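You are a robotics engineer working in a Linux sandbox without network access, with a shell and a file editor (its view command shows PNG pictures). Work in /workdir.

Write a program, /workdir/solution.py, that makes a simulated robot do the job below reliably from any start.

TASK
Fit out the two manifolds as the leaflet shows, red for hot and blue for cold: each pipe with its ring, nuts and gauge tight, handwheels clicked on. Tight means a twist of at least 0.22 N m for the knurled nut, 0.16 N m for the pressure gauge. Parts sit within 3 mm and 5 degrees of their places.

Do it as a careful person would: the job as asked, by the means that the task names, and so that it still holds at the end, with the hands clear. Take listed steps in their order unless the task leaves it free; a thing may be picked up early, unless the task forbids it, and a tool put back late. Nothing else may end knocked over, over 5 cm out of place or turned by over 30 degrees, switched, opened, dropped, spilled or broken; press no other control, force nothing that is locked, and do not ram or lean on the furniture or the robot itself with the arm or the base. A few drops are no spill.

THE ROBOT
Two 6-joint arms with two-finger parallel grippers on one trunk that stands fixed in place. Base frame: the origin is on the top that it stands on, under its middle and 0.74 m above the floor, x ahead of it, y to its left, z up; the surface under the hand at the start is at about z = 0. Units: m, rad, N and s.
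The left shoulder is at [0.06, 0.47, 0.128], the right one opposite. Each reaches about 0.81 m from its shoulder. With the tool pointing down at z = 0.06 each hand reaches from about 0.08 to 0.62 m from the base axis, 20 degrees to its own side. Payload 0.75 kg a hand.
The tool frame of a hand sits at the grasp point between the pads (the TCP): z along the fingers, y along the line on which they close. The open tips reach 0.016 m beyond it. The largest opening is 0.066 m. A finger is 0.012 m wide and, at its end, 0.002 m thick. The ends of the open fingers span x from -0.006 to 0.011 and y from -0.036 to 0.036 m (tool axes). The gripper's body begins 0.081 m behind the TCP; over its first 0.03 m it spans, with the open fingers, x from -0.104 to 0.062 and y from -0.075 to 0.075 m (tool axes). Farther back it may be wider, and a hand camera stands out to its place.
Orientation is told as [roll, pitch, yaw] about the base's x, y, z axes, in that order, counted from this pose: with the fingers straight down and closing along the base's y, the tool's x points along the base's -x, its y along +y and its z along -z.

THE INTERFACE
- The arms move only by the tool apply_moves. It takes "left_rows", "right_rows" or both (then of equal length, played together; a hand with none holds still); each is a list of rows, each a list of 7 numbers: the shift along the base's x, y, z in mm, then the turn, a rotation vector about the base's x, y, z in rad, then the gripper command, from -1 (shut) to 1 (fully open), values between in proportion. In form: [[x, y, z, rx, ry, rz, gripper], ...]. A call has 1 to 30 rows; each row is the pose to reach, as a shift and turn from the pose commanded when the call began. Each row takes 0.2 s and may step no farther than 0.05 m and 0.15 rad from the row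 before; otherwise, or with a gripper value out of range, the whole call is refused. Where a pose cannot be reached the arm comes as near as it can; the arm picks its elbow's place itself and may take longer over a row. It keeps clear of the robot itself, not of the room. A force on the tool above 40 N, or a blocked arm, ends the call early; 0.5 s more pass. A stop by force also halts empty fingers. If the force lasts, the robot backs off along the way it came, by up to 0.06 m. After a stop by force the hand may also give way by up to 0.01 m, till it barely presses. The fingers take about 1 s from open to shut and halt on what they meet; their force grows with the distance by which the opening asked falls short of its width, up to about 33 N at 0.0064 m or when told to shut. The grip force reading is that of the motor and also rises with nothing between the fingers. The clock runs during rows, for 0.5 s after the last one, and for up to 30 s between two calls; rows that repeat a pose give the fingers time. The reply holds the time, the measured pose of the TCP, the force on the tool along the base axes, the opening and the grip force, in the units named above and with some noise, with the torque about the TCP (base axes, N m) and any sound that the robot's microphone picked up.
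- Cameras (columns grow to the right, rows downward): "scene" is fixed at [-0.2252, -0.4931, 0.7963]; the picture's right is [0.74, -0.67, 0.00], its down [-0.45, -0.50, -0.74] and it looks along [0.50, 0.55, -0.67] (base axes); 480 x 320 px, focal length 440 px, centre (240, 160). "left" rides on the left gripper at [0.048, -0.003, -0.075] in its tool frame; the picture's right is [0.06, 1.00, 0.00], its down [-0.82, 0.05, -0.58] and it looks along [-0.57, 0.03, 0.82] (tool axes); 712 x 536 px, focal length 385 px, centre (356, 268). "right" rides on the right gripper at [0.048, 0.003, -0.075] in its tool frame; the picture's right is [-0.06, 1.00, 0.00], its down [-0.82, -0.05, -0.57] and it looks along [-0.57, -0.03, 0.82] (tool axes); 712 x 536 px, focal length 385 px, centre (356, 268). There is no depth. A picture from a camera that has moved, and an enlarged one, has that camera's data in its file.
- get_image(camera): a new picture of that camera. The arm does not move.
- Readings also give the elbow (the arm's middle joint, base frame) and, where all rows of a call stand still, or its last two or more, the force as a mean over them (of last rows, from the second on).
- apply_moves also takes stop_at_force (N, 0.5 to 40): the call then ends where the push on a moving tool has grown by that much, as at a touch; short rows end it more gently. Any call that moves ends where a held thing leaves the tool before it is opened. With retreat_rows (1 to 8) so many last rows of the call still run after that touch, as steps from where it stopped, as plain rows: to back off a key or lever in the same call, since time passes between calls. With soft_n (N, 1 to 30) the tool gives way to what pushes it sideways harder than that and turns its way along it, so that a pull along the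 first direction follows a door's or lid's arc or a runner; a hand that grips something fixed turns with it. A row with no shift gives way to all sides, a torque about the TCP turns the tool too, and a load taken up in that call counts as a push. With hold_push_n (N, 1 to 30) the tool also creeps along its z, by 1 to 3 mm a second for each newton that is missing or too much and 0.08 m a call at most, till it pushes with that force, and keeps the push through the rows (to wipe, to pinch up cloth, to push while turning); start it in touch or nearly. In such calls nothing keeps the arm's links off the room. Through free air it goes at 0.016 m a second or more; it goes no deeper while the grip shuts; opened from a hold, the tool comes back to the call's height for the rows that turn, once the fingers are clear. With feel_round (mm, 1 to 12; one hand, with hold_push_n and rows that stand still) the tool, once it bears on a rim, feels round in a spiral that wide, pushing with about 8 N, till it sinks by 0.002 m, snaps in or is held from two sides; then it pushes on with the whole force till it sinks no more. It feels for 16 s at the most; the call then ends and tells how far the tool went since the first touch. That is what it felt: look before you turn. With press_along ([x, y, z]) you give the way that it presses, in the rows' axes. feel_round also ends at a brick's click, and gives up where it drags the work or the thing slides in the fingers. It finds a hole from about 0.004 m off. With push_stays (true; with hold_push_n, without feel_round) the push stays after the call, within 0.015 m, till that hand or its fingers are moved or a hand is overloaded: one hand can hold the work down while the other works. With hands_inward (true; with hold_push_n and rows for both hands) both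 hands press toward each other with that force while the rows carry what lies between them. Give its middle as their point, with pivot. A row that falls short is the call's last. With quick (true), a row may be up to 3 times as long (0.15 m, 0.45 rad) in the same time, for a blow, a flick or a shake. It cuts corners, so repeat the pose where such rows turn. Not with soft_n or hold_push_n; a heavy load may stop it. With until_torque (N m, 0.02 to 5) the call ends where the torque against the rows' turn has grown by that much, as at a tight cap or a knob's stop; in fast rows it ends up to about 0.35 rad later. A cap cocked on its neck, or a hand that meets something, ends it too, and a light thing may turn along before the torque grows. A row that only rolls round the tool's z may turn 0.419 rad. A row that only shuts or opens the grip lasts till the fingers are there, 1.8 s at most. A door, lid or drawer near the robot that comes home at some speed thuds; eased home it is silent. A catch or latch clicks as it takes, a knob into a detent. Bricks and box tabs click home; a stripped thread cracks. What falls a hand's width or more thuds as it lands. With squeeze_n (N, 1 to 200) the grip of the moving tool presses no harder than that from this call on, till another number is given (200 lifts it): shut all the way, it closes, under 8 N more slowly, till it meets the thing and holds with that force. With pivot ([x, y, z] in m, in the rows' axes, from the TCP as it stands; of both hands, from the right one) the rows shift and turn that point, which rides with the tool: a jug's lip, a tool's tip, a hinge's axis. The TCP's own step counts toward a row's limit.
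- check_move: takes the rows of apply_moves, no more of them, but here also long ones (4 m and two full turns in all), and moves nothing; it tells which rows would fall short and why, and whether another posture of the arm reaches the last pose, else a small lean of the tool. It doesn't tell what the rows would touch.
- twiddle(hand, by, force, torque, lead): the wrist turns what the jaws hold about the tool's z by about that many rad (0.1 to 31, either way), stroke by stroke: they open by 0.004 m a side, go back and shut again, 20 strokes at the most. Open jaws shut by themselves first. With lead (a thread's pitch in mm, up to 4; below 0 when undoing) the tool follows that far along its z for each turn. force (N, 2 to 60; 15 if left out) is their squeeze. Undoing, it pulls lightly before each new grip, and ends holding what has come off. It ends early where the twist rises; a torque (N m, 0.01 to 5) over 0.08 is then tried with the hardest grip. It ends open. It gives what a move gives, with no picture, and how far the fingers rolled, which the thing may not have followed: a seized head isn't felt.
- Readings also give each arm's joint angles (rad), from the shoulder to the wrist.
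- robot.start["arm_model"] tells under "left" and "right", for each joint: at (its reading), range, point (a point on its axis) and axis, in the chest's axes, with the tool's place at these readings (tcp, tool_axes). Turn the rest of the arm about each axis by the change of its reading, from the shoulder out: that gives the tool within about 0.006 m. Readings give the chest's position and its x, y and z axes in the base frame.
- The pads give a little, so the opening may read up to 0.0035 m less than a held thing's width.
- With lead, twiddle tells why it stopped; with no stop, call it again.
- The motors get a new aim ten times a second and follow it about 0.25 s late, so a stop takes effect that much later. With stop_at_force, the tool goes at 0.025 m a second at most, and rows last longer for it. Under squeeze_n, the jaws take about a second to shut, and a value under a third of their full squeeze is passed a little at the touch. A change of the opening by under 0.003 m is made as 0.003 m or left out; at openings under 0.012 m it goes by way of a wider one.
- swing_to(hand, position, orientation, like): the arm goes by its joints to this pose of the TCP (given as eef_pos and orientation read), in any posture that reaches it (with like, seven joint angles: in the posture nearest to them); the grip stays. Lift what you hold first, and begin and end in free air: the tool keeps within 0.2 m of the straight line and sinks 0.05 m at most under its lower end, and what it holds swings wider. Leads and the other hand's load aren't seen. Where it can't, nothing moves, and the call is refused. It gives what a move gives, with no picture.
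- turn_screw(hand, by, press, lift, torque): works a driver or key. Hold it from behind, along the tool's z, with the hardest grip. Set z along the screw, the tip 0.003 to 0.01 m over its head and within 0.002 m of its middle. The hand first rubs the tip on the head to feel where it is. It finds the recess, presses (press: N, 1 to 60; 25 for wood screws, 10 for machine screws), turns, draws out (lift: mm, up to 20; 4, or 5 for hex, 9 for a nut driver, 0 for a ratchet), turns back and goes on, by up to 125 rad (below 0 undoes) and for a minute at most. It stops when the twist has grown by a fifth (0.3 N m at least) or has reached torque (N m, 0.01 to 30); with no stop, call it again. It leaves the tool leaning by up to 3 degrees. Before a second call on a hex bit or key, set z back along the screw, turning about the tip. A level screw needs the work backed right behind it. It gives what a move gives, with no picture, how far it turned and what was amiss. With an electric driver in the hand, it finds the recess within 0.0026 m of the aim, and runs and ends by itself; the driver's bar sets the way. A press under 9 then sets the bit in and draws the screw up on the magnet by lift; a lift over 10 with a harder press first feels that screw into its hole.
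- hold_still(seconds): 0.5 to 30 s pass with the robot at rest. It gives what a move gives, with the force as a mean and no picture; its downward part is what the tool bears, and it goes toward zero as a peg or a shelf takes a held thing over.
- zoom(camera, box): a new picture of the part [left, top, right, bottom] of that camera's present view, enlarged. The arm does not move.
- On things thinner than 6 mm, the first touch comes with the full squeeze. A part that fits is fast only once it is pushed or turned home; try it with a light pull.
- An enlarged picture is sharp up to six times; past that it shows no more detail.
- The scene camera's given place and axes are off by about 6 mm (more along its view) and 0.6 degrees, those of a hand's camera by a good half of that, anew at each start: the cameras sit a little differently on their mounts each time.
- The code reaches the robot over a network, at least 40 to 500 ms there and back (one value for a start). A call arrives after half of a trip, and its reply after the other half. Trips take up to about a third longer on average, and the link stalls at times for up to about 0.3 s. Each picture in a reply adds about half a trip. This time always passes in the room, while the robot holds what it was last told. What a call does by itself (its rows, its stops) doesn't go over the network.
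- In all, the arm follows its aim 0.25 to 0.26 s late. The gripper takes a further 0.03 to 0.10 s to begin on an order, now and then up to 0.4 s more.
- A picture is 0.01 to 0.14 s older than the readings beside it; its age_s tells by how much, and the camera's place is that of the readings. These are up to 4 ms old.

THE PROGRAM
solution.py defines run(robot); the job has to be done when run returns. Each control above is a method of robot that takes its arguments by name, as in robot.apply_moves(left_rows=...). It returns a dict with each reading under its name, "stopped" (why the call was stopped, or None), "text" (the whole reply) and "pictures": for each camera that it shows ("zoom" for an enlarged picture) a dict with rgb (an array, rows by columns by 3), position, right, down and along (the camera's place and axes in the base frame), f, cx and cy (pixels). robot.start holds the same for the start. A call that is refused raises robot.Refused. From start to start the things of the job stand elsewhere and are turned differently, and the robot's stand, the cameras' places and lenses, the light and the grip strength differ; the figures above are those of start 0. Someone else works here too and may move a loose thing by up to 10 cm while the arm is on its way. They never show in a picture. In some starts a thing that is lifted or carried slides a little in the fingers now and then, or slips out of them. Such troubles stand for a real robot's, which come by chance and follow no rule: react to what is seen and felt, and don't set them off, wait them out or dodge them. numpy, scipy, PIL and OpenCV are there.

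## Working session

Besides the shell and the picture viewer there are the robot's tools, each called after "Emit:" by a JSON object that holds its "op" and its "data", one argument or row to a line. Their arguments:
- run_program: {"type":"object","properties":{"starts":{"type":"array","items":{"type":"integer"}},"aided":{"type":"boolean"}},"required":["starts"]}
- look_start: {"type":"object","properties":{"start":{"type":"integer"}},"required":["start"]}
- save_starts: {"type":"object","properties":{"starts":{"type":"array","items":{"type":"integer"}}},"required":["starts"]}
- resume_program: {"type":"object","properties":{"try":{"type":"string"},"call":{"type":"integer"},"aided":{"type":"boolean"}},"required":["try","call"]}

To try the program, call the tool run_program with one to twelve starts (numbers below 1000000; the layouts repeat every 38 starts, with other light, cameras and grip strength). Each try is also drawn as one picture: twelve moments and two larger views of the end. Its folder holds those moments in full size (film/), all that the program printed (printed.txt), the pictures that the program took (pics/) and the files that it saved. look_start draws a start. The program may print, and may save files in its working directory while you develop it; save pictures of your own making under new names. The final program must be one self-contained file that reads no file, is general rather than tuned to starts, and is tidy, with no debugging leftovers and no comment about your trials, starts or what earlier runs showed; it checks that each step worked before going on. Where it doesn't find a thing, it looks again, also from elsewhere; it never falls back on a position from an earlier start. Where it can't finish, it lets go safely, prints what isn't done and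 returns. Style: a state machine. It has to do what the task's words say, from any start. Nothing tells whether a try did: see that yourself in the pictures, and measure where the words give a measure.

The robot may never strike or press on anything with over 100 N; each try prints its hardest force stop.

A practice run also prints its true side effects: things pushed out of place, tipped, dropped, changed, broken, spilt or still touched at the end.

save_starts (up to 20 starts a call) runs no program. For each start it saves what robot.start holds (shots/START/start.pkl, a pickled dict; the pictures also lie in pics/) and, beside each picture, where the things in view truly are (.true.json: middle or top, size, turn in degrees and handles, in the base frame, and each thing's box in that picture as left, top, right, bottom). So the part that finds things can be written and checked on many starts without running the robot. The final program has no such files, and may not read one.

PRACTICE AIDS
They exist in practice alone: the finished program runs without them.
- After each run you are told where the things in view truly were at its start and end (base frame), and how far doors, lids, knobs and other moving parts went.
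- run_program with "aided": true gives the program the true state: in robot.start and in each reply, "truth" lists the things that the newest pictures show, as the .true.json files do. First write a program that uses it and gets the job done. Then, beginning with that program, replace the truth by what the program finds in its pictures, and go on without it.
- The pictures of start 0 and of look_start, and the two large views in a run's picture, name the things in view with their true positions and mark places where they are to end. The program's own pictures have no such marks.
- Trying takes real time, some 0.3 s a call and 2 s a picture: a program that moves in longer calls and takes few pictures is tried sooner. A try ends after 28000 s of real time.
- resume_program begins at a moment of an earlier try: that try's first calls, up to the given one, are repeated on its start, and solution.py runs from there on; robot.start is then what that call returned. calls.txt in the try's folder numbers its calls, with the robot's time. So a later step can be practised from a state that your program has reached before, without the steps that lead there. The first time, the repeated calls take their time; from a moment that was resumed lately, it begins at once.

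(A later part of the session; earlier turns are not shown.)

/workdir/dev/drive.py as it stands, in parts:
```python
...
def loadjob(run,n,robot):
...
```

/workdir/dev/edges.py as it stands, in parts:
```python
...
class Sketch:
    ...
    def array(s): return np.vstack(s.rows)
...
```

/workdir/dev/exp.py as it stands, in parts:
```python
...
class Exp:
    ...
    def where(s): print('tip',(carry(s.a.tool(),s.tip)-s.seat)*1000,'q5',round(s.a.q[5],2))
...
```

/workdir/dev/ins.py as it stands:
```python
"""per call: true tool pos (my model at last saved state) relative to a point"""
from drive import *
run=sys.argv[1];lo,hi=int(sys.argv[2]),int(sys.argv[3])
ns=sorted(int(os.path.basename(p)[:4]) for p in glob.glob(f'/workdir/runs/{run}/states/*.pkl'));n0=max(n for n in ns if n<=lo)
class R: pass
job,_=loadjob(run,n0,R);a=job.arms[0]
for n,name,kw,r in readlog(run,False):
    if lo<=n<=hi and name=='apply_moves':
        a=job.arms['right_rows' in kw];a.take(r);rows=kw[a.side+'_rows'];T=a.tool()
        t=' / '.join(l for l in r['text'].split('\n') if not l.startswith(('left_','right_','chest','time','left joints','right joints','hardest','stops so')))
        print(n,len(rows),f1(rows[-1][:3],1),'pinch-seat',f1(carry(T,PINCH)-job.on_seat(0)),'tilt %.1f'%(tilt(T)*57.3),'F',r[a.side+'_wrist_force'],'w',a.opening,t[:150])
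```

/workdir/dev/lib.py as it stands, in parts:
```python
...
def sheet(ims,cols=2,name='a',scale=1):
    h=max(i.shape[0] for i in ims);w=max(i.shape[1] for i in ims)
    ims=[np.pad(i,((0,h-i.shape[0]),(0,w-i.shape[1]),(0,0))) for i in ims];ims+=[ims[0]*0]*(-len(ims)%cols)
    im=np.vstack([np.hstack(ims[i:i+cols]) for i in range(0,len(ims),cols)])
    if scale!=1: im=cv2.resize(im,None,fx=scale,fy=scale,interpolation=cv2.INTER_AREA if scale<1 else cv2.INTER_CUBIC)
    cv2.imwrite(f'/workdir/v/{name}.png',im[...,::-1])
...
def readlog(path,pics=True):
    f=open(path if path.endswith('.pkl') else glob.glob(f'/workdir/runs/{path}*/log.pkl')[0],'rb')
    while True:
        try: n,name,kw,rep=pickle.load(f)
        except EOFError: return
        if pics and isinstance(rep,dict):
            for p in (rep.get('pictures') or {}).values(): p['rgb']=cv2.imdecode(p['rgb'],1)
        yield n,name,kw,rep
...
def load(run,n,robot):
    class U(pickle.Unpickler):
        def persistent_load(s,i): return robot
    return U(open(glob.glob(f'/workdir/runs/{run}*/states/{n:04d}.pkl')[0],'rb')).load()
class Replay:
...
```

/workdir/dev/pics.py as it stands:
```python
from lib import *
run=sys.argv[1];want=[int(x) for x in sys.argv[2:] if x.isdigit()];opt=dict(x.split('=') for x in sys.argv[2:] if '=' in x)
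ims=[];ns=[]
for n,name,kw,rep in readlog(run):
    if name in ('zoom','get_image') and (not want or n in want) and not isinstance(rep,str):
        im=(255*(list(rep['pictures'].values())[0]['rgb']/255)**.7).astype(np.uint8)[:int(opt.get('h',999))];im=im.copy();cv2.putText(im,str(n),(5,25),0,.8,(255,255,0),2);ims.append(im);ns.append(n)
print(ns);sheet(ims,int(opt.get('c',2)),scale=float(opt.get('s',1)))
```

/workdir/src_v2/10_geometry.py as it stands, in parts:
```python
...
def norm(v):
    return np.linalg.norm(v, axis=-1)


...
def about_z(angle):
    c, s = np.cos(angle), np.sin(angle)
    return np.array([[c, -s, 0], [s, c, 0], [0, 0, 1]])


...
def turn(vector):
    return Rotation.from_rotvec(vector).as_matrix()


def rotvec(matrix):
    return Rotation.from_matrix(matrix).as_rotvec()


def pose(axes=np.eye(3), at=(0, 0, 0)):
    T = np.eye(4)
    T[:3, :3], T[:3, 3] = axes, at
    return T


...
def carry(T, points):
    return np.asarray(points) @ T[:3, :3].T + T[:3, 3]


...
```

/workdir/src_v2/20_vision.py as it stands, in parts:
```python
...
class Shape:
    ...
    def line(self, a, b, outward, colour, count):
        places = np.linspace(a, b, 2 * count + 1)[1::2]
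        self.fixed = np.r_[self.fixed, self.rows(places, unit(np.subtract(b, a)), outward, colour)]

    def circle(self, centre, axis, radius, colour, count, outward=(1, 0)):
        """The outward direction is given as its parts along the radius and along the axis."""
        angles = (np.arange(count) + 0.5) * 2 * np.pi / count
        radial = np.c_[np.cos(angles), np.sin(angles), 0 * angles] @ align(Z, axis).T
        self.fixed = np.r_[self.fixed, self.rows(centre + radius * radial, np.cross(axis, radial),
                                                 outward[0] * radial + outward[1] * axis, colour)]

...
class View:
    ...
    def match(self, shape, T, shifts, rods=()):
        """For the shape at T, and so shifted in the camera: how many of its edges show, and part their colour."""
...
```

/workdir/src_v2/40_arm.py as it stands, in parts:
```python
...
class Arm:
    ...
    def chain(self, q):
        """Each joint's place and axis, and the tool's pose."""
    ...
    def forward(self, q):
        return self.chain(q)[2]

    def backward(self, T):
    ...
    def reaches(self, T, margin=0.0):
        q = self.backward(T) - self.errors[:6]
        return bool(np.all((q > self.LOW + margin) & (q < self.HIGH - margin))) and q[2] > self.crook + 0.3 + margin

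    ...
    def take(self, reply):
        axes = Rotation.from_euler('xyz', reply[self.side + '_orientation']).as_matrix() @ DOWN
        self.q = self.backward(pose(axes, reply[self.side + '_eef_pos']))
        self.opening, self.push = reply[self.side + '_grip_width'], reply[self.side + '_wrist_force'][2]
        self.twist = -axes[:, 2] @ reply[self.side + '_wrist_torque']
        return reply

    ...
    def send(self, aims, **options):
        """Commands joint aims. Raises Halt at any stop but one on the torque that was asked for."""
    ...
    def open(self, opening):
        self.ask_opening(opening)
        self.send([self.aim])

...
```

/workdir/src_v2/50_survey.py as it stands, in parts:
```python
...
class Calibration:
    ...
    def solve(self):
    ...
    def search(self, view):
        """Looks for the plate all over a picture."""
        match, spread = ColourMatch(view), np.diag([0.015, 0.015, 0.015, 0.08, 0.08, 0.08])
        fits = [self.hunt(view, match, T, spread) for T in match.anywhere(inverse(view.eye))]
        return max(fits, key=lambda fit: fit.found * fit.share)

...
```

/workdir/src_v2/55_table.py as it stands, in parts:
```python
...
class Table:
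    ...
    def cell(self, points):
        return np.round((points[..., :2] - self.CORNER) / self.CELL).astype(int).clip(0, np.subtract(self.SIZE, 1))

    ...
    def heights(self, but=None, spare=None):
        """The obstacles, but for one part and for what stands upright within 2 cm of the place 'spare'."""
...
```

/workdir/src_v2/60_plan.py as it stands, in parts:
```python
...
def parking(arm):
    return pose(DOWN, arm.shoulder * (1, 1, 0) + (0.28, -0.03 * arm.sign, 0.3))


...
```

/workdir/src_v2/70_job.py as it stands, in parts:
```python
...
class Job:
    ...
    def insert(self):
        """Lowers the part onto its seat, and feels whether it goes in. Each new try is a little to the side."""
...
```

```bash
cd /workdir/dev; python ins.py 024_start36 177 201 | cut -c1-200;python ins.py 024_start36 214 230 | cut -c1-150
```

```text
177 30 [197.2 -6.6 -112.0] pinch-seat [191.0 -79.2 46.8] tilt 23.0 F [5.2, -3.9, 5.3] w 0.037 
178 3 [1.3 -1.1 9.0] pinch-seat [190.4 -79.3 45.1] tilt 23.1 F [12.1, -9.2, 3.5] w 0.037 
180 5 [0.5 -11.8 -39.2] pinch-seat [190.8 -88.4 12.9] tilt 23.1 F [-17.1, 15.0, 1.5] w 0.037 
181 2 [0.7 0.7 -0.2] pinch-seat [191.6 -88.8 12.8] tilt 23.2 F [-15.7, 13.7, 2.0] w 0.037 
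182 1 [2.3 1.5 15.6] pinch-seat [191.3 -88.4 12.7] tilt 23.1 F [0.2, -1.3, -4.7] w 0.037 
183 6 [-0.3 1.2 52.3] pinch-seat [193.5 -88.7 64.6] tilt 23.3 F [18.2, -15.9, 0.2] w 0.037 
184 30 [-2.6 9.8 -5.1] pinch-seat [190.8 -83.4 81.8] tilt 10.7 F [4.2, -3.9, 5.3] w 0.037 
185 5 [0.2 -2.1 -20.5] pinch-seat [189.4 -84.1 46.7] tilt 10.8 F [2.8, -1.8, -0.4] w 0.037 
187 5 [-1.8 -3.2 -58.6] pinch-seat [191.4 -88.8 7.0] tilt 11.2 F [14.2, -11.0, 15.1] w 0.036 
188 2 [3.2 -3.4 27.5] pinch-seat [190.8 -89.5 7.3] tilt 11.3 F [6.0, -5.5, -3.2] w 0.037 
189 1 [1.9 1.8 -10.7] pinch-seat [191.6 -89.6 8.9] tilt 11.3 F [-19.2, 18.0, -2.3] w 0.037 
190 1 [0.0 0.0 0.0] pinch-seat [192.2 -90.1 10.1] tilt 11.3 F [-19.8, 18.4, -0.4] w 0.021 
191 20 [-185.3 118.5 146.7] pinch-seat [8.2 28.1 164.0] tilt 11.1 F [-3.7, 5.1, -2.3] w 0.021 
193 30 [-33.0 -15.8 34.8] pinch-seat [-18.2 15.9 189.8] tilt 14.5 F [5.7, -10.2, 2.4] w 0.021 
194 12 [-6.8 -8.0 -33.8] pinch-seat [-25.2 8.8 164.9] tilt 18.5 F [-1.6, 3.7, -0.8] w 0.021 
196 3 [27.7 -9.9 -2.4] pinch-seat [-0.4 0.1 161.4] tilt 18.6 F [-7.7, 11.7, -3.2] w 0.021 
197 2 [-0.2 3.8 -12.2] pinch-seat [1.0 0.4 154.4] tilt 18.8 F [0.1, -3.3, 6.4] w 0.021 
198 5 [-1.1 -0.6 -11.1] pinch-seat [2.4 -0.8 147.7] tilt 19.5 F [2.0, -5.1, 12.1] w 0.021 
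199 9 [-0.1 -0.5 -55.2] pinch-seat [8.4 -2.8 102.8] tilt 20.8 F [5.3, -4.2, 20.0] w 0.0147 
200 3 [-1.5 0.7 -0.5] pinch-seat [8.2 -1.5 94.9] tilt 20.1 F [10.2, -4.7, 8.8] w 0.0146 
201 1 [9.6 -4.0 14.1] pinch-seat [8.8 -1.2 94.6] tilt 20.0 F [-0.1, 2.3, -4.1] w 0.0146 
215 6 [-16.1 -23.9 -19.3] pinch-seat [-2.7 10.7 150.3] tilt 23.5 F [9.5, -11.3, 5.6] w 0.0317 
216 4 [5.3 -9.9 -12.6] pinch-seat [0.7 -0.8 144.2] tilt 22.1 F [-12.6, 22.3, -6.5] w 0.0317 
217 2 [1.0 2.9 -4.7] pinch-seat [0.4 -0.2 136.5] tilt 22.6 F [-3.5, 7.0, -2.0] w 0.0317 
218 2 [-6.9 -5.4 1.1] pinch-seat [-7.0 -4.7 139.8] tilt 20.3 F [-11.6, 20.7, -6.4] w 0.0317 
219 2 [-1.4 -0.5 -8.2] pinch-seat [-7.2 -4.5 133.7] tilt 20.7 F [-0.2, 1.4, 1.8] w 0.0317 
220 2 [7.0 6.6 26.8] pinch-seat [-0.6 0.6 144.6] tilt 22.3 F [-4.2, 8.7, -7.9] w 0.0317 
221 7 [-0.2 -0.7 -10.3] pinch-seat [-1.0 -0.4 131.5] tilt 22.3 F [17.5, -31.1, 4.5] w 0.0317 
222 1 [-0.2 -1.0 -5.4] pinch-seat [-1.8 0.2 134.5] tilt 22.2 F [-9.9, 16.6, -8.9] w 0.0317 
223 6 [-14.2 18.2 50.8] pinch-seat [-13.7 15.4 182.2] tilt 21.7 F [14.8, -26.0, 7.8] w 0.0317 
224 9 [24.7 16.3 -20.5] pinch-seat [9.1 32.3 164.0] tilt 22.6 F [13.1, -23.9, 7.5] w 0.0317 
226 7 [-21.2 -18.9 -21.2] pinch-seat [-10.5 15.9 152.0] tilt 27.2 F [1.6, -1.8, 1.3] w 0.0317 
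227 6 [3.0 -4.6 -19.7] pinch-seat [-6.4 14.4 147.4] tilt 27.0 F [11.1, -18.5, 22.2] w 0.0314 
228 8 [-0.6 0.6 -0.6] pinch-seat [-5.9 14.7 147.2] tilt 27.2 F [1.9, -1.8, 14.6] w 0.0314 
229 7 [-2.8 -3.5 -15.8] pinch-seat [-6.2 18.0 118.9] tilt 28.5 F [-4.3, 18.1, 0.2] w 0.0312 
230 8 [-12.0 -9.8 26.2] pinch-seat [-6.0 17.7 115.2] tilt 26.7 F [-2.7, 7.4, -3.7] w 0.0312 stopped in row 3 (left hand): the force on the tool passed
```

```bash
cd /workdir/dev; python pics.py 024_start36 179 186 195 204 214 235 c=3 s=.55
```

```text
[179, 186, 195, 204, 214, 235]
```

View /workdir/v/a.png

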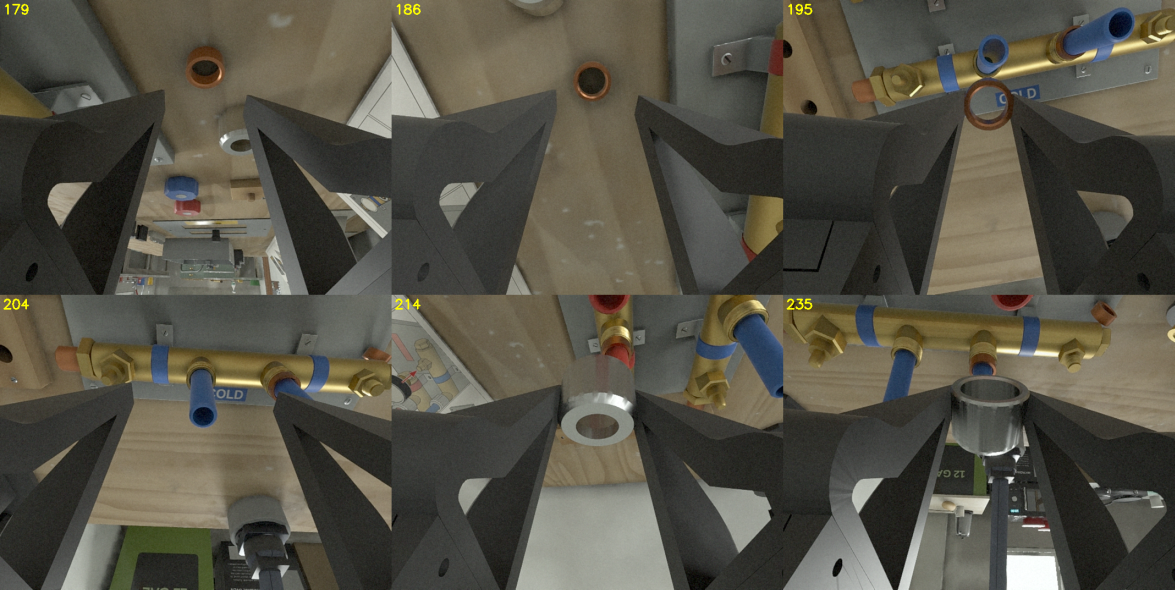

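```bash
cd /workdir/dev; cat > lag1.py <<'EOF'
from lib import *
D=[d for k in 'ab' for d in pickle.load(open(f'/workdir/v/lag{k}.pkl','rb')) if d['run']==sys.argv[1] and int(sys.argv[2])<=d['n']<=int(sys.argv[3])]
np.set_printoptions(precision=0)
for d in D: print(d['n'],'goal',d['path'][-1]*1000,'step',(d['path'][-1]-d['q0'])[:5]*1000,'miss',(d['q']-d['path'][-1])[:5]*1000,'q-aim',(d['q']-d['aims'][-1])[:5]*1000)
EOF
python lag1.py 024_start36 178 188;  python lag1.py 024_start36 215 221
```

```text
178 goal [-704.  803.  927. -362. 1275. 1291.] step [ 426.  399. -296. -378. -257.] miss [  2.  -5.  32.  -6. -27.] q-aim [  3.  11.  34.  -2. -24.]
180 goal [-719.  866.  957. -373. 1184. 1314.] step [-17.  66.  -0.  -8. -64.] miss [ 5. -8.  1. -2.  4.] q-aim [ 6. -6. 13.  1.  8.]
181 goal [-719.  866.  957. -373. 1184. 1314.] step [-5.  8. -1.  2. -4.] miss [ 6. -5. -4. -3.  5.] q-aim [ 7. -3.  9. -6.  9.]
183 goal [-713.  822.  871. -359. 1305. 1267.] step [ -0. -41. -79.  16. 111.] miss [  2.  -1. -18.   1.  12.] q-aim [ 3. 33. -9. -3.  9.]
185 goal [ -765.   895.   720.  -161.  1451. -1986.] step [ -54.   74. -133.  197.  134.] miss [  0.  15. -14.   4.  17.] q-aim [  1.  31. -12.   7.  20.]
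187 goal [ -771.   934.   797.  -164.  1336. -1971.] step [  -6.   21.   95.   -7. -133.] miss [  4.  11. -24.   3.  18.] q-aim [  4.  13. -26.   6.  21.]
188 goal [ -771.   934.   797.  -164.  1336. -1971.] step [ -4. -11.  24.  -3. -18.] miss [  3.  11. -25.   1.  19.] q-aim [  4.  60. -27.   3.  22.]
215 goal [-1052.  1101.   -22.   393.  2336. -2068.] step [ -44.  325. -622.   58.  297.] miss [   5. -220.  476.  -57. -224.] q-aim [   8. -218.  489.  -55. -228.]
216 goal [-1052.   935.   388.   336.  2105. -2168.] step [ -5.  54. -66.   1.  -6.] miss [ -1. -11.  -3.  -1.  -3.] q-aim [  2.  -9.  10. -56.   0.]
217 goal [-1052.   931.   399.   335.  2099. -2171.] step [ 1.  7. 14.  0. -3.] miss [ -1. -11.  22.  -4. -15.] q-aim [ -2.  -9.  19. -60. -12.]
218 goal [-1052.   931.   399.   335.  2099. -2171.] step [  1.  11. -22.   4.  15.] miss [  2.  -2. -17. -56.   9.] q-aim [  1.  -1.  -3. -59.   6.]
219 goal [-1052.   931.   399.   335.  2099. -2171.] step [-2.  2. 17. 56. -9.] miss [  2.   2.  -1. -57.   1.] q-aim [  5.   4.  -4. -60.   5.]
220 goal [-1052.   931.   399.   335.  2099. -2171.] step [-2. -2.  1. 57. -1.] miss [ -1.  -8. -13.  -3.  10.] q-aim [  3.  41. -16.  -6.  15.]
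221 goal [-1052.   903.   487.   325.  2042. -2192.] step [  1. -20. 101.  -7. -68.] miss [-2. -6. -6. -4.  4.] q-aim [ 1. 43. -9. -2.  9.]
```

```bash
cd /workdir/dev; cat > play.py <<'EOF'
from lib import *
from scipy.optimize import least_squares
def seq(run,side='left',hi=400):
    r=Replay(run);a=Arm(r,side);C=a.forward(a.q);out=[];q0=a.q
    for n,name,kw,rep in readlog(run,False):
        if name!='apply_moves' or side+'_rows' not in kw or isinstance(rep,str): continue
        if rep['stopped'] or 'out of reach' in rep['text'] or n>hi: break
        rows=np.array(kw[side+'_rows']);Ts=[pose(turn(x[3:6])@C[:3,:3],C[:3,3]+x[:3]*MM) for x in rows];C=Ts[-1];a.take(rep)
        out.append((n,np.array(Ts),a.q,rep[side+'_wrist_force'],rep['time']))
    return a,q0,out
def feats(a,q):
    pl,ax,T=a.chain(q);com=carry(T,(0.0,0,-.1));F=np.zeros((6,3))
    for j in range(1,5):
        for k,p in enumerate((pl[2],pl[3],com)):
            if k>=(0,0,1,2,2)[j]: F[j,k]=np.cross(p-pl[j],-Z)@ax[j]
    F[0,1]=norm((pl[3]-pl[0])[:2]);F[4,1]=np.cross(T[:3,0],-Z)@ax[4]*.1;F[3,1]=np.cross(T[:3,0],-Z)@ax[3]*.1
    return F
if __name__=='__main__':
  runs=['024_start%d'%i for i in (5,23,29,33,20,27,36)]+['022_start0','022_start2'];data=[]
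  for ri,run in enumerate(runs):
    a,q0,S=seq(run);free={d['n'] for k in 'ab' for d in pickle.load(open(f'/workdir/v/lag{k}.pkl','rb')) if d['run']==run and not d['touch']}
    prev=q0;pa=None
    for n,Ts,q,F,t in S:
        A=np.array([a.backward(T) for T in Ts]);
        if n in free and pa is not None:
            P=np.r_[[pa],A];dq=q-prev
            # direction: aim ends at its extreme in the direction in which the joint moved
            up=(dq>.002)&(P[-1]>P.max(0)-1e-4)&(P[-1]>P[0]);dn=(dq<-.002)&(P[-1]<P.min(0)+1e-4)&(P[-1]<P[0])
            T=Ts[-1];J=np.array([a.backward(pose(turn(e[3:]*1e-4)@T[:3,:3],T[:3,3]+e[:3]*1e-4))-A[-1] for e in np.eye(6)]).T/1e-4
            if A[-1][2]>.55: data.append((ri,n,q-A[-1],up,dn,J,feats(a,q),dq,abs(P[-1]-P[-2]),Ts[-1],A[-1]))
        prev=q;pa=A[-1]
  pickle.dump((runs,data),open('/workdir/v/play.pkl','wb'));print(len(data))
EOF
python play.py; cat > play2.py <<'EOF'
from lib import *
runs,data=pickle.load(open('/workdir/v/play.pkl','rb'));nr=7
a=Arm(Replay(runs[0]),'left');off=np.zeros((nr,6))
for it in range(3):
    rows=[];y=[];info=[]
    for ri,n,e,up,dn,J,F,dq,last,T,A in data:
        o=off[ri];e=e+A-a.backward(pose(turn(o[3:])@T[:3,:3],T[:3,3]+o[:3]))
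        for j in range(6):
            for s,m in enumerate((up,dn)):
                if m[j]:
                    r=np.zeros(nr*6+6*2*5);r[ri*6:ri*6+6]=J[j];k=nr*6+(j*2+s)*5;r[k:k+5]=[1,*F[j],np.exp(-last[j]/.004)];rows.append(r);y.append(e[j]);info.append((ri,j,s,dq[j],last[j]))
    M=np.array(rows);y=np.array(y);w=np.ones(len(y));info=np.array(info)
    for _ in range(5):
        x=np.linalg.solve(M.T@(M*w[:,None])+1e-4*np.eye(M.shape[1]),M.T@(w*y));res=y-M@x;w=1/(1+(res/.004)**2)
    off+=x[:nr*6].reshape(nr,6)
np.set_printoptions(precision=1);print(off*1000)
for j in range(6):
    for s in range(2):
        m=(info[:,1]==j)&(info[:,2]==s);print(j,'+-'[s],m.sum(),x[nr*6:].reshape(6,2,5)[j,s]*1000,'mad %.1f sd %.1f'%(1.48*np.median(abs(res[m]))*1000,res[m].std()*1000),'per run',np.array([np.mean(res[m&(info[:,0]==r)]) for r in range(nr)])*1000)
EOF
python play2.py
```

```text
586
[[-0.9  1.1  7.3 -1.7  0.9 13.8]
 [-1.   0.8  6.9 -1.   2.6 14.2]
 [-0.2  1.5  6.3 -0.3  3.3 11.4]
 [-2.3  1.8  6.  -0.2  5.2 11.2]
 [-2.2  2.   7.3 -0.9  3.3 13.2]
 [-1.3  1.1  8.4 -4.5  4.4 15. ]
 [-0.9  2.9  9.5 -2.7  3.7 14.9]]
0 + 157 [-5.7  0.   8.1  0.  -0.5] mad 3.6 sd 4.7 per run [ 0.8 -1.8  0.3 -0.3 -1.4  0.4 -2. ]
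0 - 134 [-9.4  0.   5.6  0.   6.4] mad 4.2 sd 4.6 per run [-1.8 -0.9 -0.3  1.1  0.5  0.2 -2.7]
1 + 102 [-138.2 -437.2  197.2  268.9    1.4] mad 4.0 sd 4.7 per run [ 0.3 -0.5 -0.4  0.9  0.4  0.2  4.6]
1 - 38 [  7.4   7.9 -38.5 108.4  -1.3] mad 3.4 sd 3.7 per run [-2.4 -2.   1.1 -3.5 -0.2  2.5  0.1]
2 + 153 [  89.5    0.  -134.3 -134.5    1.3] mad 4.0 sd 5.7 per run [-2.1 -0.3  0.2 -0.7  0.2 -1.3 -3.1]
2 - 48 [ 52.2   0.  -66.3 -46.5   3.7] mad 8.9 sd 8.0 per run [-2.9 -0.4  0.7 -4.3 -6.1  6.4 -0.9]
3 + 128 [ -0.6   0.  160.  -53.9   1.5] mad 2.9 sd 4.3 per run [-0.4  0.5 -1.1  0.3  0.6  1.1 -1.8]
3 - 111 [  6.2   0.  156.  -49.   -3.7] mad 2.1 sd 4.3 per run [-0.7 -0.9  1.1  0.2 -0.6 -1.   3. ]
4 + 103 [-21.1   0.  170.6 -13.9  11.1] mad 4.7 sd 5.9 per run [-0.3 -2.5  0.6  0.2  0.7 -0.5  1.2]
4 - 258 [ -5.9   0.  143.   33.6  -4.3] mad 3.7 sd 4.8 per run [-0.   0.2 -0.3  0.7 -0.2  0.3  1.1]
5 + 106 [13.5  0.   0.   0.  -4.3] mad 5.2 sd 6.0 per run [ 0.8 -2.2 -1.3 -1.8  1.2  0.4  0.6]
5 - 137 [5.7 0.  0.  0.  5.1] mad 5.0 sd 5.9 per run [-1.1 -0.5  0.6  0.7 -1.3  1.1  0. ]
```

```bash
cd /workdir/dev; cat >> play2.py <<'EOF'
im=np.full((900,1400,3),255,np.uint8);k=0
for ri,n,e,up,dn,J,F,dq,last,T,A in data:
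    if ri in (0,1,3):
        x0={0:0,1:460,3:920}[ri]
        for j in range(6):
            cv2.line(im,(0,75+150*j),(1400,75+150*j),(200,200,200))
            if up[j] or dn[j]: cv2.circle(im,(x0+2*n,int(75+150*j-(e[j]-(.03*(j==1)*dn[j]))*2500)),3 if abs(dq[j])>.03 else 2,(255,0,0) if up[j] else (0,0,255),-1)
sheet([im],1,scale=.8)
EOF
python play2.py >/dev/null
```

```text
(no output)
```

View /workdir/v/a.png

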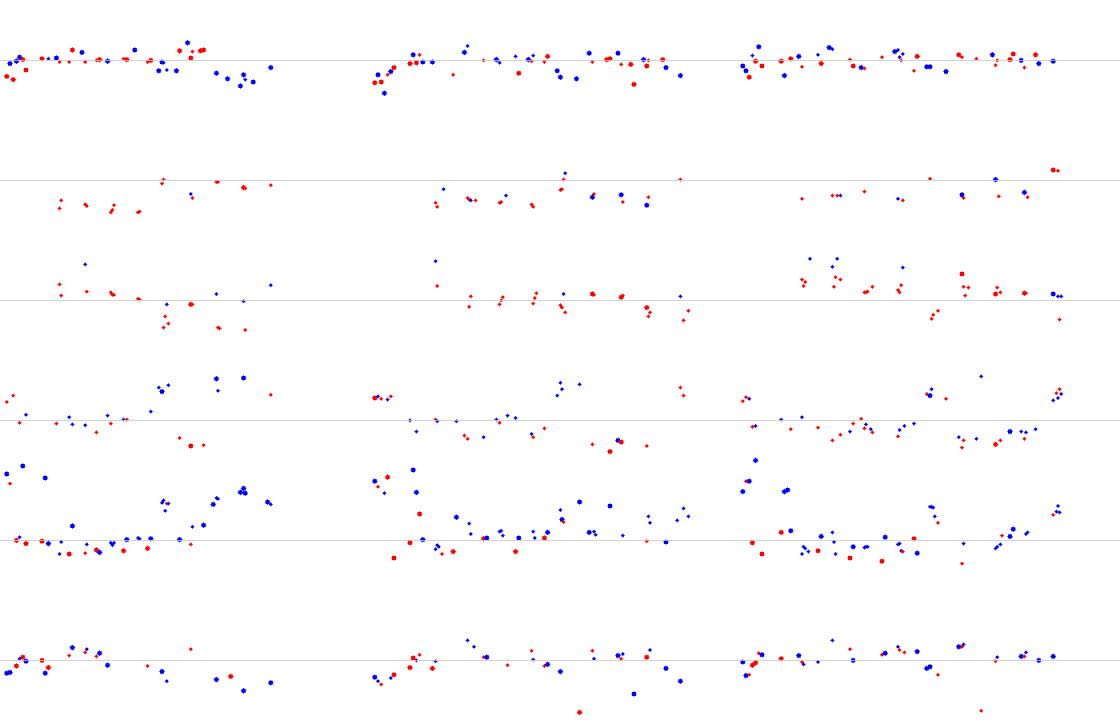

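```bash
cd /workdir
cat > solution.py <<'EOF'
import sys;sys.path.insert(0,'/workdir/dev')
from lib import *
def run(robot):
    out=[];rg=np.random.default_rng(int(os.getcwd().split('start')[-1]))
    for side,count in (('right',25),('left',75)):
        a=Arm(robot,side);T0=parking(a)
        r=a.take(robot.swing_to(hand=side,position=T0[:3,3].tolist(),orientation=[0,0,0]));a.aim=a.backward(T0)
        print(side,(a.q-a.aim)*1000,r['time'],[l for l in r['text'].split('\n') if not l.startswith(('left','right','chest','time'))])
        k=0
        while k<count:
            H=about_z(rg.uniform(-1,0)*a.sign);tl=rg.choice([0,rg.uniform(0,.9)]);az=rg.uniform(-3.14,3.14)
            T=pose(H@turn(tl*about_z(az)@Y)@about_z(rg.uniform(-2.7,2.7))@DOWN,a.shoulder*(1,1,0)+H@(rg.uniform(.2,.62),0,rg.uniform(.19,.26)))
            if not a.reaches(T,.15) or T[0,3]>.44 or carry(T,BODY)[:,0].max()>.5 or T[1,3]*a.sign<.02: continue
            k+=1;q=a.backward(T);seqs=[[q]]
            for _ in range(2):
                d=rg.choice([-1,1],6)*np.array([.025,.075,.04,.03,.03,.03]);q=q+d if _==0 else q-dd;dd=d if _==0 else -dd;seqs.append([q-.25*dd,q])
            for _ in range(2): q=q+np.sign(dd)*.002;seqs.append([q,q])
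            try:
                for i,s in enumerate(seqs):
                    b=a.q,a.aim.copy();r=a.send(list(s));out.append((side,i,b[0],b[1],a.aim.copy(),a.q,'out of reach' in r['text']))
            except Halt as e: print(e);break
        a.send([a.backward(T0)])
    pickle.dump(out,open('out.pkl','wb'))
EOF
```

```text
(no output)
```

Emit:
{"op": "run_program", "data": {
  "starts": [27,5]
}}

```text
start 27: the program ran to its end; ended at 858 s after 506 calls; force stops 0; side effects: none; picture: runs/027_start27/film.png
truly, at the start (base frame, m): pipe stub middle [0.265, 0.465, 0.044], turned -90.0 degrees; copper ring middle [0.138, 0.319, 0.005], turned -165.0 degrees; pipe stub middle [0.385, 0.465, 0.044], turned -90.0 degrees; copper ring middle [0.321, 0.42, 0.005], turned -176.0 degrees; pipe stub middle [0.445, 0.465, 0.044], turned -90.0 degrees; pipe stub middle [0.325, 0.465, 0.044], turned -90.0 degrees; copper ring middle [0.461, 0.364, 0.005], turned -76.0 degrees; knurled nut middle [0.3, -0.006, 0.013], turned 123.0 degrees; knurled nut middle [0.499, 0.158, 0.013], turned -28.0 degrees; knurled nut middle [0.481, 0.091, 0.013], turned 3.0 degrees; knurled nut middle [0.577, -0.072, 0.013], turned 49.0 degrees; valve handwheel middle [0.387, -0.047, 0.01], turned -64.0 degrees; valve handwheel middle [0.437, -0.135, 0.01], turned -40.0 degrees; pressure gauge middle [0.221, 0.104, 0.031], turned 97.0 degrees; subpanel cover middle [0.403, -0.31, 0.016], turned -180.0 degrees; cable entry middle [0.225, -0.26, 0.017], turned -90.0 degrees
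truly, at the end (base frame, m): pipe stub middle [0.265, 0.465, 0.044], turned -90.0 degrees; copper ring middle [0.138, 0.319, 0.005], turned -165.0 degrees; pipe stub middle [0.385, 0.465, 0.044], turned -90.0 degrees; copper ring middle [0.321, 0.42, 0.005], turned -176.0 degrees; pipe stub middle [0.445, 0.465, 0.044], turned -90.0 degrees; pipe stub middle [0.325, 0.465, 0.044], turned -90.0 degrees; copper ring middle [0.461, 0.364, 0.005], turned -76.0 degrees; knurled nut middle [0.3, -0.006, 0.013], turned 123.0 degrees; knurled nut middle [0.499, 0.158, 0.013], turned -28.0 degrees; knurled nut middle [0.481, 0.091, 0.013], turned 3.0 degrees; knurled nut middle [0.577, -0.072, 0.013], turned 49.0 degrees; valve handwheel middle [0.387, -0.047, 0.01], turned -64.0 degrees; valve handwheel middle [0.437, -0.135, 0.01], turned -40.0 degrees; pressure gauge middle [0.221, 0.104, 0.031], turned 97.0 degrees; subpanel cover middle [0.403, -0.31, 0.016], turned -180.0 degrees; cable entry middle [0.225, -0.26, 0.017], turned -90.0 degrees
right [-5.57 -1.57  3.24 -1.13  7.48 -7.83] 1.2 []
left [-7.32 25.37 -1.05  1.41 -1.02 -5.97] 216.0 []

start 5: the program ran to its end; ended at 802 s after 515 calls; force stops 0; side effects: none; picture: runs/027_start5/film.png
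truly, at the start (base frame, m): pipe stub middle [0.265, 0.465, 0.044], turned -90.0 degrees; copper ring middle [0.612, 0.457, 0.005], turned 78.0 degrees; pipe stub middle [0.385, 0.465, 0.044], turned -90.0 degrees; copper ring middle [0.477, 0.343, 0.005], turned -64.0 degrees; pipe stub middle [0.445, 0.465, 0.044], turned -90.0 degrees; copper ring middle [0.309, 0.591, 0.005], turned 80.0 degrees; pipe stub middle [0.325, 0.465, 0.044], turned -90.0 degrees; copper ring middle [0.348, 0.637, 0.005], turned -135.0 degrees; knurled nut middle [0.288, 0.033, 0.013], turned -104.0 degrees; knurled nut middle [0.095, -0.035, 0.013], turned -66.0 degrees; knurled nut middle [0.577, -0.082, 0.013], turned 0.0 degrees; knurled nut middle [0.142, 0.17, 0.013], turned 178.0 degrees; valve handwheel middle [0.065, 0.102, 0.01], turned -104.0 degrees; valve handwheel middle [0.287, -0.08, 0.01], turned -30.0 degrees; pressure gauge middle [0.433, -0.127, 0.019], turned 7.0 degrees; subpanel cover middle [0.403, -0.31, 0.016], turned -180.0 degrees
truly, at the end (base frame, m): pipe stub middle [0.265, 0.465, 0.044], turned -90.0 degrees; copper ring middle [0.612, 0.457, 0.005], turned 78.0 degrees; pipe stub middle [0.385, 0.465, 0.044], turned -90.0 degrees; copper ring middle [0.477, 0.343, 0.005], turned -64.0 degrees; pipe stub middle [0.445, 0.465, 0.044], turned -90.0 degrees; copper ring middle [0.309, 0.591, 0.005], turned 80.0 degrees; pipe stub middle [0.325, 0.465, 0.044], turned -90.0 degrees; copper ring middle [0.348, 0.637, 0.005], turned -135.0 degrees; knurled nut middle [0.288, 0.033, 0.013], turned -104.0 degrees; knurled nut middle [0.095, -0.035, 0.013], turned -66.0 degrees; knurled nut middle [0.577, -0.082, 0.013], turned 0.0 degrees; knurled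 nut middle [0.142, 0.17, 0.013], turned 178.0 degrees; valve handwheel middle [0.065, 0.102, 0.01], turned -104.0 degrees; valve handwheel middle [0.287, -0.08, 0.01], turned -30.0 degrees; pressure gauge middle [0.433, -0.127, 0.019], turned 7.0 degrees; subpanel cover middle [0.403, -0.31, 0.016], turned -180.0 degrees
right [-5.91 -1.99  3.99 -0.07  7.05 -3.93] 1.1 []
left [ 3.67 -5.29 19.42  3.54 -8.74  4.42] 201.6 []
```

```bash
cd /workdir/dev; cat > play3.py <<'EOF'
from play import *
np.set_printoptions(precision=1)
a=Arm(Replay('024_start5'),'left')
def F2(q):
    pl,ax,T=a.chain(q);F=np.zeros((6,4))
    for j in range(1,6):
        for k,(v,frm) in enumerate(((pl[2]-pl[1],1),(pl[3]-pl[2],2),(.2*T[:3,2],4),(.1*T[:3,0],5))):
            if j<=frm: F[j,k]=np.cross(v,-Z)@ax[j]
    return F
for run in ('027_start27','027_start5'):
  out=pickle.load(open(f'/workdir/runs/{run}/out.pkl','rb'))
  for side in ('left','right'):
    S=[o for o in out if o[0]==side and o[1] in (1,2)];print(run,side,len(S),sum(o[6] for o in out))
    for j in range(6):
        line=[]
        for s in (1,-1):
            R=[o for o in S if (o[4]-o[3])[j]*s>0];M=np.array([np.r_[1,F2(o[4])[j]] for o in R]);y=np.array([(o[5]-o[4])[j] for o in R])*1000
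            x=np.linalg.solve(M.T@M+1e-3*np.diag([0,1,1,1,1]),M.T@y);line.append(f'{x} sd {np.std(y-M@x):.1f}')
        if side=='left' or j in (1,2): print(' ',j,'   '.join(line))
EOF
python play3.py
```

```text
027_start27 left 150 0
  0 [-4.6  0.   0.   0.   0. ] sd 4.2   [1.7 0.  0.  0.  0. ] sd 4.4
  1 [ 15.1  28.7 -57.1 -21.8  -2.6] sd 2.8   [ 9.5 76.8 73.5  3.9  5.6] sd 3.8
  2 [-8.4  0.  16.  -2.   6.5] sd 4.3   [ 33.4   0.  -62.2  12.7   7.5] sd 5.0
  3 [-2.7  0.   0.  35.3 -2. ] sd 2.5   [  4.    0.    0.   23.7 -18.4] sd 3.8
  4 [ -3.9   0.    0.   39.  -14.5] sd 4.3   [  4.1   0.    0.   37.7 -12. ] sd 4.4
  5 [-4.7  0.   0.   0.  20. ] sd 5.7   [  2.1   0.    0.    0.  -30.5] sd 4.9
027_start27 right 50 0
  1 [-12.4  43.   35.1  17.3  -5.1] sd 2.6   [ 39.4  82.1 -41.2  40.3  13.1] sd 2.6
  2 [  5.8   0.  -29.9  -1.2  -8.3] sd 3.0   [16.9  0.  -4.5 12.7 -4.6] sd 3.5
027_start5 left 150 0
  0 [-1.7  0.   0.   0.   0. ] sd 2.5   [4.7 0.  0.  0.  0. ] sd 2.0
  1 [-12.5  31.   36.1   5.3  -6.7] sd 1.9   [19.8 86.8 37.7 22.2 -7.9] sd 2.2
  2 [ 19.6   0.  -74.1  -4.3   7.2] sd 2.1   [ 25.9   0.  -39.    5.7   3.3] sd 2.3
  3 [-2.8  0.   0.  32.6 -1.9] sd 2.1   [ 3.1  0.   0.  34.6 -5.2] sd 2.6
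  4 [-3.2  0.   0.  23.7 -6.1] sd 2.5   [ 3.5  0.   0.  30.1  1.2] sd 2.4
  5 [-3.1  0.   0.   0.  -3.8] sd 3.2   [ 5.7  0.   0.   0.  -8.8] sd 2.9
027_start5 right 50 0
  1 [  1.6  27.4 -12.1   6.1  -3.9] sd 1.4   [ 29.1 104.9  -5.   26.7 -14.9] sd 1.4
  2 [-17.4   0.   54.6  -2.5  17.4] sd 2.5   [ 26.3   0.  -39.4   9.4   3.1] sd 2.2
```

```bash
cd /workdir/dev; cat > play4.py <<'EOF'
from play import *
np.set_printoptions(precision=1)
a=Arm(Replay('024_start5'),'left')
im=np.full((1000,1400,3),255,np.uint8)
for c,run in enumerate(('027_start27','027_start5')):
    out=[o for o in pickle.load(open(f'/workdir/runs/{run}/out.pkl','rb')) if o[0]=='left'];G=[out[i:i+5] for i in range(0,len(out),5)]
    W=[];ST=[]
    for i,g in enumerate(G):
        s=np.sign(g[1][4]-g[1][3]);e1,e2=(g[1][5]-g[1][4]),(g[2][5]-g[2][4]);mid=(e1+e2)/2;W.append((e2-e1)*s*1000)
        ST.append([(g[k][5]-g[k][2])*-s*1000 for k in (3,4)])
        up=np.where(s>0,e1,e2);q=g[1][4];T=a.forward(q);m=mid.copy();m[1:3]=up[1:3];U=a.forward(q+m);d=np.r_[U[:3,3]-T[:3,3],rotvec(U[:3,:3]@T[:3,:3].T)]*1000
        for j in range(6):
            cv2.line(im,(0,80+160*j),(1400,80+160*j),(200,200,200));cv2.circle(im,(c*700+9*i,int(80+160*j-d[j]*(8 if j<3 else 4))),3,(255,0,0),-1)
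    print(run,'band',np.mean(W,0),np.std(W,0),'2mrad steps',np.mean(ST,0),np.std(ST,0))
sheet([im],1,scale=.7)
EOF
python play4.py
```

```text
027_start27 band [ 6.3 31.6 18.7  6.8  8.3  7. ] [4.8 5.8 5.6 3.7 5.7 6.1] 2mrad steps [[2.6 2.9 3.3 3.3 2.4 3.1]
 [2.2 2.5 2.2 2.1 2.2 2. ]] [[3.3 2.2 2.3 4.8 2.5 5.2]
 [2.1 2.1 2.3 3.9 2.7 4.2]]
027_start5 band [ 6.4 30.9 16.9  6.   6.9  8.8] [2.7 4.7 3.1 3.3 3.5 4.3] 2mrad steps [[2.7 3.2 4.  1.8 2.2 2.1]
 [2.6 2.  2.5 2.7 2.3 3. ]] [[2.2 2.1 2.1 2.8 2.5 3.5]
 [2.6 1.7 1.9 3.5 2.3 4. ]]
```

View /workdir/v/a.png

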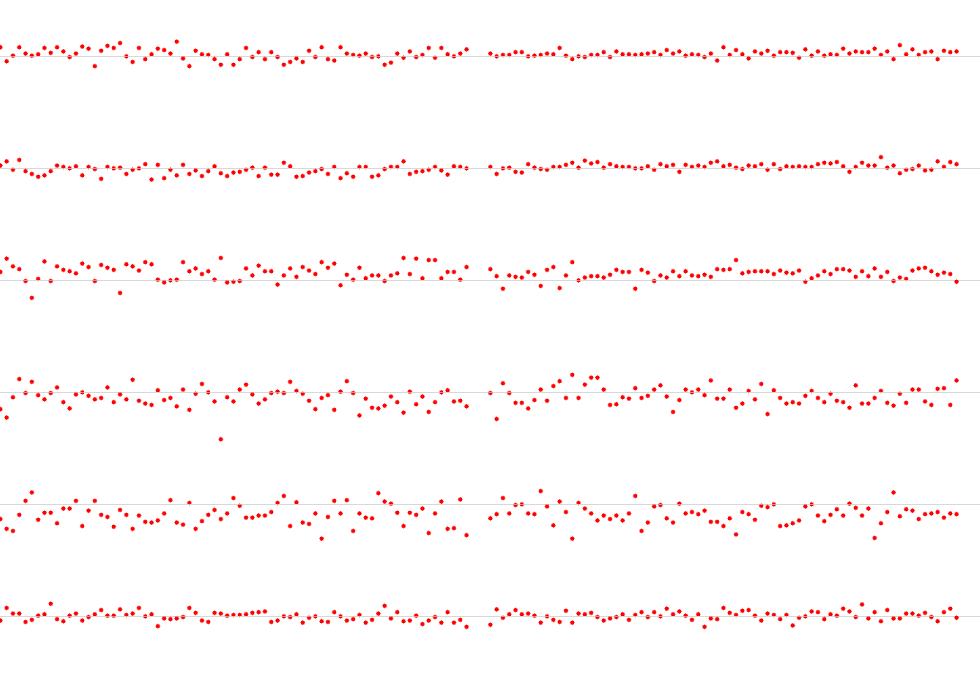

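```bash
cd /workdir
python - <<'EOF'
import re,glob,collections,numpy as np
H=collections.defaultdict(list);C=collections.defaultdict(list);M=collections.defaultdict(list)
for f in sorted(glob.glob('runs/024_*/trace.txt')):
    kind=None;state=None;first=False
    for l in open(f):
        m=re.match(r'(\d+) t\d+ (\w+) \w ?(.*)',l)
        if m:
            state=m.group(2)
            if int(m.group(1))>300: break
            if state=='CHOOSE': kind=[k for k in('pipe','ring','nut') if k in m.group(3)][0];first=True
        m=re.search(r'hold \d+ share ([\d.]+) shift \[(.*?)\] turn ([\d.]+) T-me \[(.*?)\] tilt (\d+)',l)
        if m and first: first=False;H[kind].append([float(m.group(1)),*map(float,m.group(2).split()),float(m.group(3)),*map(float,m.group(4).split()),int(m.group(5))])
        m=re.search(r'examine \d+ .* s ([\d.]+)',l)
        if m: C[state,kind].append(float(m.group(1)))
        m=re.search(r'miss \[(.*?)\]',l)
        if m: M[kind].append(list(map(float,m.group(1).split())))
np.set_printoptions(precision=2,suppress=True,linewidth=200)
for k,v in H.items(): v=np.array(v);print(k,len(v),'share,shift,turn,T-me,tilt\n',np.percentile(v,[0,10,50,90,100],axis=0))
for k,v in C.items(): print(k,len(v),np.sort(v)[:8],np.median(v))
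for k,v in M.items(): print('miss',k,np.percentile(v,[0,10,50,90,100],axis=0).T.tolist())
EOF
cd dev; cat > play5.py <<'EOF'
from play import *
np.set_printoptions(precision=1)
a=Arm(Replay('024_start5'),'left')
S=[o for run in ('027_start27','027_start5') for o in pickle.load(open(f'/workdir/runs/{run}/out.pkl','rb')) if o[1] in (1,2,3,4)]
def tq(q):
    places,axes,tool=a.chain(q);masses = places[3] + np.outer([0.3, 0.4, 1, 1], carry(tool, (-0.01, 0, -0.1)) - places[3])
    return np.r_[0,(np.cross(masses - places[1:5], -Z) * axes[1:5]).sum(1)- (0.35, 0.25, 0, 0),0]
for j in range(6):
    for s in (1,-1):
        R=[o for o in S if (o[4]-o[3])[j]*s>0];M=np.array([[1,tq(o[4])[j]] for o in R]);y=np.array([(o[5]-o[4])[j] for o in R])*1000
        x=np.linalg.solve(M.T@M+1e-3*np.diag([0,1]),M.T@y);print(j,s,x,'sd %.1f'%np.std(y-M@x),'by kind',np.array([np.mean([(y-M@x)[i] for i,o in enumerate(R) if o[1]==k]) for k in (1,2,3,4)]),end='   ')
    print()
EOF
python play5.py
```

```text
pipe 40 share,shift,turn,T-me,tilt
 [[ 0.83 -0.7  -0.3  -3.2   0.1   0.   -1.1  -1.8   0.  ]
 [ 0.86 -0.31 -0.2  -1.71  0.2   0.2  -0.6  -1.4   0.  ]
 [ 0.9   0.4  -0.   -1.05  0.5   0.5  -0.1  -0.9   1.  ]
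 [ 0.92  0.81  0.2  -0.38  1.62  0.9   0.2  -0.3   1.1 ]
 [ 0.94  1.3   0.3   0.    3.    1.2   0.6   0.5   3.  ]]
ring 38 share,shift,turn,T-me,tilt
 [[ 0.67 -1.4  -0.1  -1.6   1.4  -0.6  -1.1  -0.4   0.  ]
 [ 0.7  -0.63  0.   -1.03  1.57 -0.5  -0.7  -0.2   0.  ]
 [ 0.86  0.15  0.   -0.2   2.2   0.05 -0.1   0.4   0.  ]
 [ 0.98  0.7   0.1   0.33  3.13  0.53  1.1   1.09  1.  ]
 [ 1.    1.4   0.2   1.    7.8   0.7   1.4   2.4   1.  ]]
nut 10 share,shift,turn,T-me,tilt
 [[ 0.83  0.1  -0.1  -1.1   0.1  -0.7  -0.3  -1.    0.  ]
 [ 0.87  0.1  -0.1  -0.74  0.19 -0.43 -0.03 -0.73  0.  ]
 [ 0.88  0.4  -0.   -0.4   0.25  0.2   0.25 -0.4   0.  ]
 [ 0.9   0.82  0.1   0.12  0.41  0.5   0.8   0.01  1.  ]
 [ 0.92  1.    0.1   0.3   0.5   0.5   0.8   0.1   1.  ]]
('APPROACH', 'pipe') 40 [0.76 0.77 0.77 0.79 0.81 0.82 0.82 0.83] 0.85
('CHECK', 'pipe') 40 [0.76 0.77 0.79 0.79 0.79 0.79 0.79 0.79] 0.85
('APPROACH', 'ring') 61 [0.   0.79 0.8  0.87 0.88 0.88 0.89 0.9 ] 0.94
('CHECK', 'ring') 38 [0.32 0.55 0.55 0.56 0.57 0.57 0.58 0.58] 0.625
('APPROACH', 'nut') 10 [0.8  0.83 0.85 0.86 0.86 0.88 0.88 0.9 ] 0.87
('CHECK', 'nut') 3 [0.3  0.31 0.36] 0.31
miss pipe [[-2.3, -0.9199999999999999, 0.1, 1.4100000000000001, 2.7], [-2.3, -1.5499999999999998, -0.3, 0.8300000000000005, 2.1], [-1.2, -0.91, 0.1, 0.8200000000000003, 2.4]]
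miss ring [[-2.3, -1.5199999999999998, 0.0, 1.1300000000000006, 2.9], [-3.2, -0.99, 0.0, 1.4300000000000004, 2.4], [-3.6, -1.43, -0.35, 0.6300000000000004, 1.5]]
miss nut [[-3.5, -1.43, -0.30000000000000004, 0.5399999999999998, 0.9], [-1.9, -0.91, 0.5, 2.02, 2.2], [-4.4, -3.59, 0.04999999999999999, 0.8299999999999995, 2.0]]
0 1 [-2.7  0. ] sd 3.3 by kind [-0.8 -0.2  0.4  0.6]   0 -1 [2.5 0. ] sd 3.6 by kind [ 0.8  0.2 -0.3 -0.7]   
1 1 [ 0.4 30.6] sd 2.6 by kind [-0.7 -0.4  0.4  0.7]   1 -1 [33.8 81. ] sd 3.2 by kind [ 0.6  0.7 -0.6 -0.7]   
2 1 [ -1.1 -13.6] sd 3.4 by kind [-1.4 -0.9  1.   1.2]   2 -1 [13.3 12.9] sd 3.5 by kind [ 1.1  0.6 -0.6 -1.2]   
3 1 [-2.7 65.3] sd 2.4 by kind [-0.1 -0.2 -0.1  0.3]   3 -1 [ 3.1 64.6] sd 3.0 by kind [ 0.3  0.6 -0.2 -0.7]   
4 1 [-3.7 53.3] sd 3.4 by kind [ 0.1 -0.1 -0.1  0.1]   4 -1 [ 3.7 41.8] sd 3.3 by kind [ 0.2  0.6 -0.3 -0.5]   
5 1 [-3.5  0. ] sd 4.4 by kind [-0.6 -0.2  0.1  0.7]   5 -1 [3.2 0. ] sd 4.2 by kind [ 0.4  0.2 -0.1 -0.5]   
```

```bash
cd /workdir; grep found runs/024_start27/trace.txt; grep -A1 "CHOOSE l ring" runs/024_start27/trace.txt | grep -v "^--"; cd dev; cat > terr.py <<'EOF'
from drive import *
class R: pass
job,st=loadjob(sys.argv[1],int(sys.argv[2]),R);h=job.table.heights()
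im=cv2.applyColorMap((np.clip(h/.15,0,1)*255).astype(np.uint8),cv2.COLORMAP_JET)[...,::-1].copy();im[h==0]=255
for p in job.table.loose: cv2.circle(im,job.table.cell(p.at)[::-1].tolist(),2,(0,0,0),-1)
sheet([im[::-1,::-1]],1,scale=2)
EOF
python terr.py 024_start27 202
```

```text
   found red pipe [264.5 466.2 44.0] lean 0.0 s 0.79
   found red pipe [384.0 467.3 44.0] lean 0.0 s 0.73
   found blue pipe [323.6 467.0 44.0] lean 0.0 s 0.87
   found blue pipe [443.7 467.1 44.0] lean 0.0 s 0.81
   found ring [461.4 366.4 4.5] lean 0.0 s 0.85
   found ring [137.6 320.5 4.5] lean 0.0 s 0.79
   found ring [150.3 601.5 4.5] lean 0.0 s 0.75
   found ring [321.0 422.3 4.5] lean 0.0 s 0.69
   found nut [301.8 -4.5 12.5] lean 0.0 s 0.77
   found nut [500.2 160.4 12.5] lean 0.0 s 0.73
   found nut [579.6 -68.1 12.5] lean 0.0 s 0.67
   found nut [482.6 93.4 12.5] lean 0.0 s 0.64
   found red handwheel [389.8 -44.8 9.5] lean 0.0 s 0.97
   found blue handwheel [439.1 -133.0 9.5] lean 0.0 s 0.97
   found gauge [222.8 105.7 31.0] lean 0.0 s 0.66
142 t252 CHOOSE l ring on the hot manifold
   left [137.6 320.5 4.5] tilt 0.20 q [-1.2 -0.2 2.6 0.1 0.9 0.3] crowd 0.1
162 t288 CHOOSE l ring on the hot manifold
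   left [461.4 366.4 4.5] tilt 0.00 q [-0.3 0.4 1.8 -0.0 1.0 1.0] crowd 0.2
181 t324 CHOOSE l ring on the cold manifold
   left [150.3 601.5 4.5] tilt 0.20 q [0.9 -0.2 2.6 0.1 0.9 0.3] crowd 0.1
202 t364 CHOOSE l ring on the cold manifold
202 t364 SKIP l 
```

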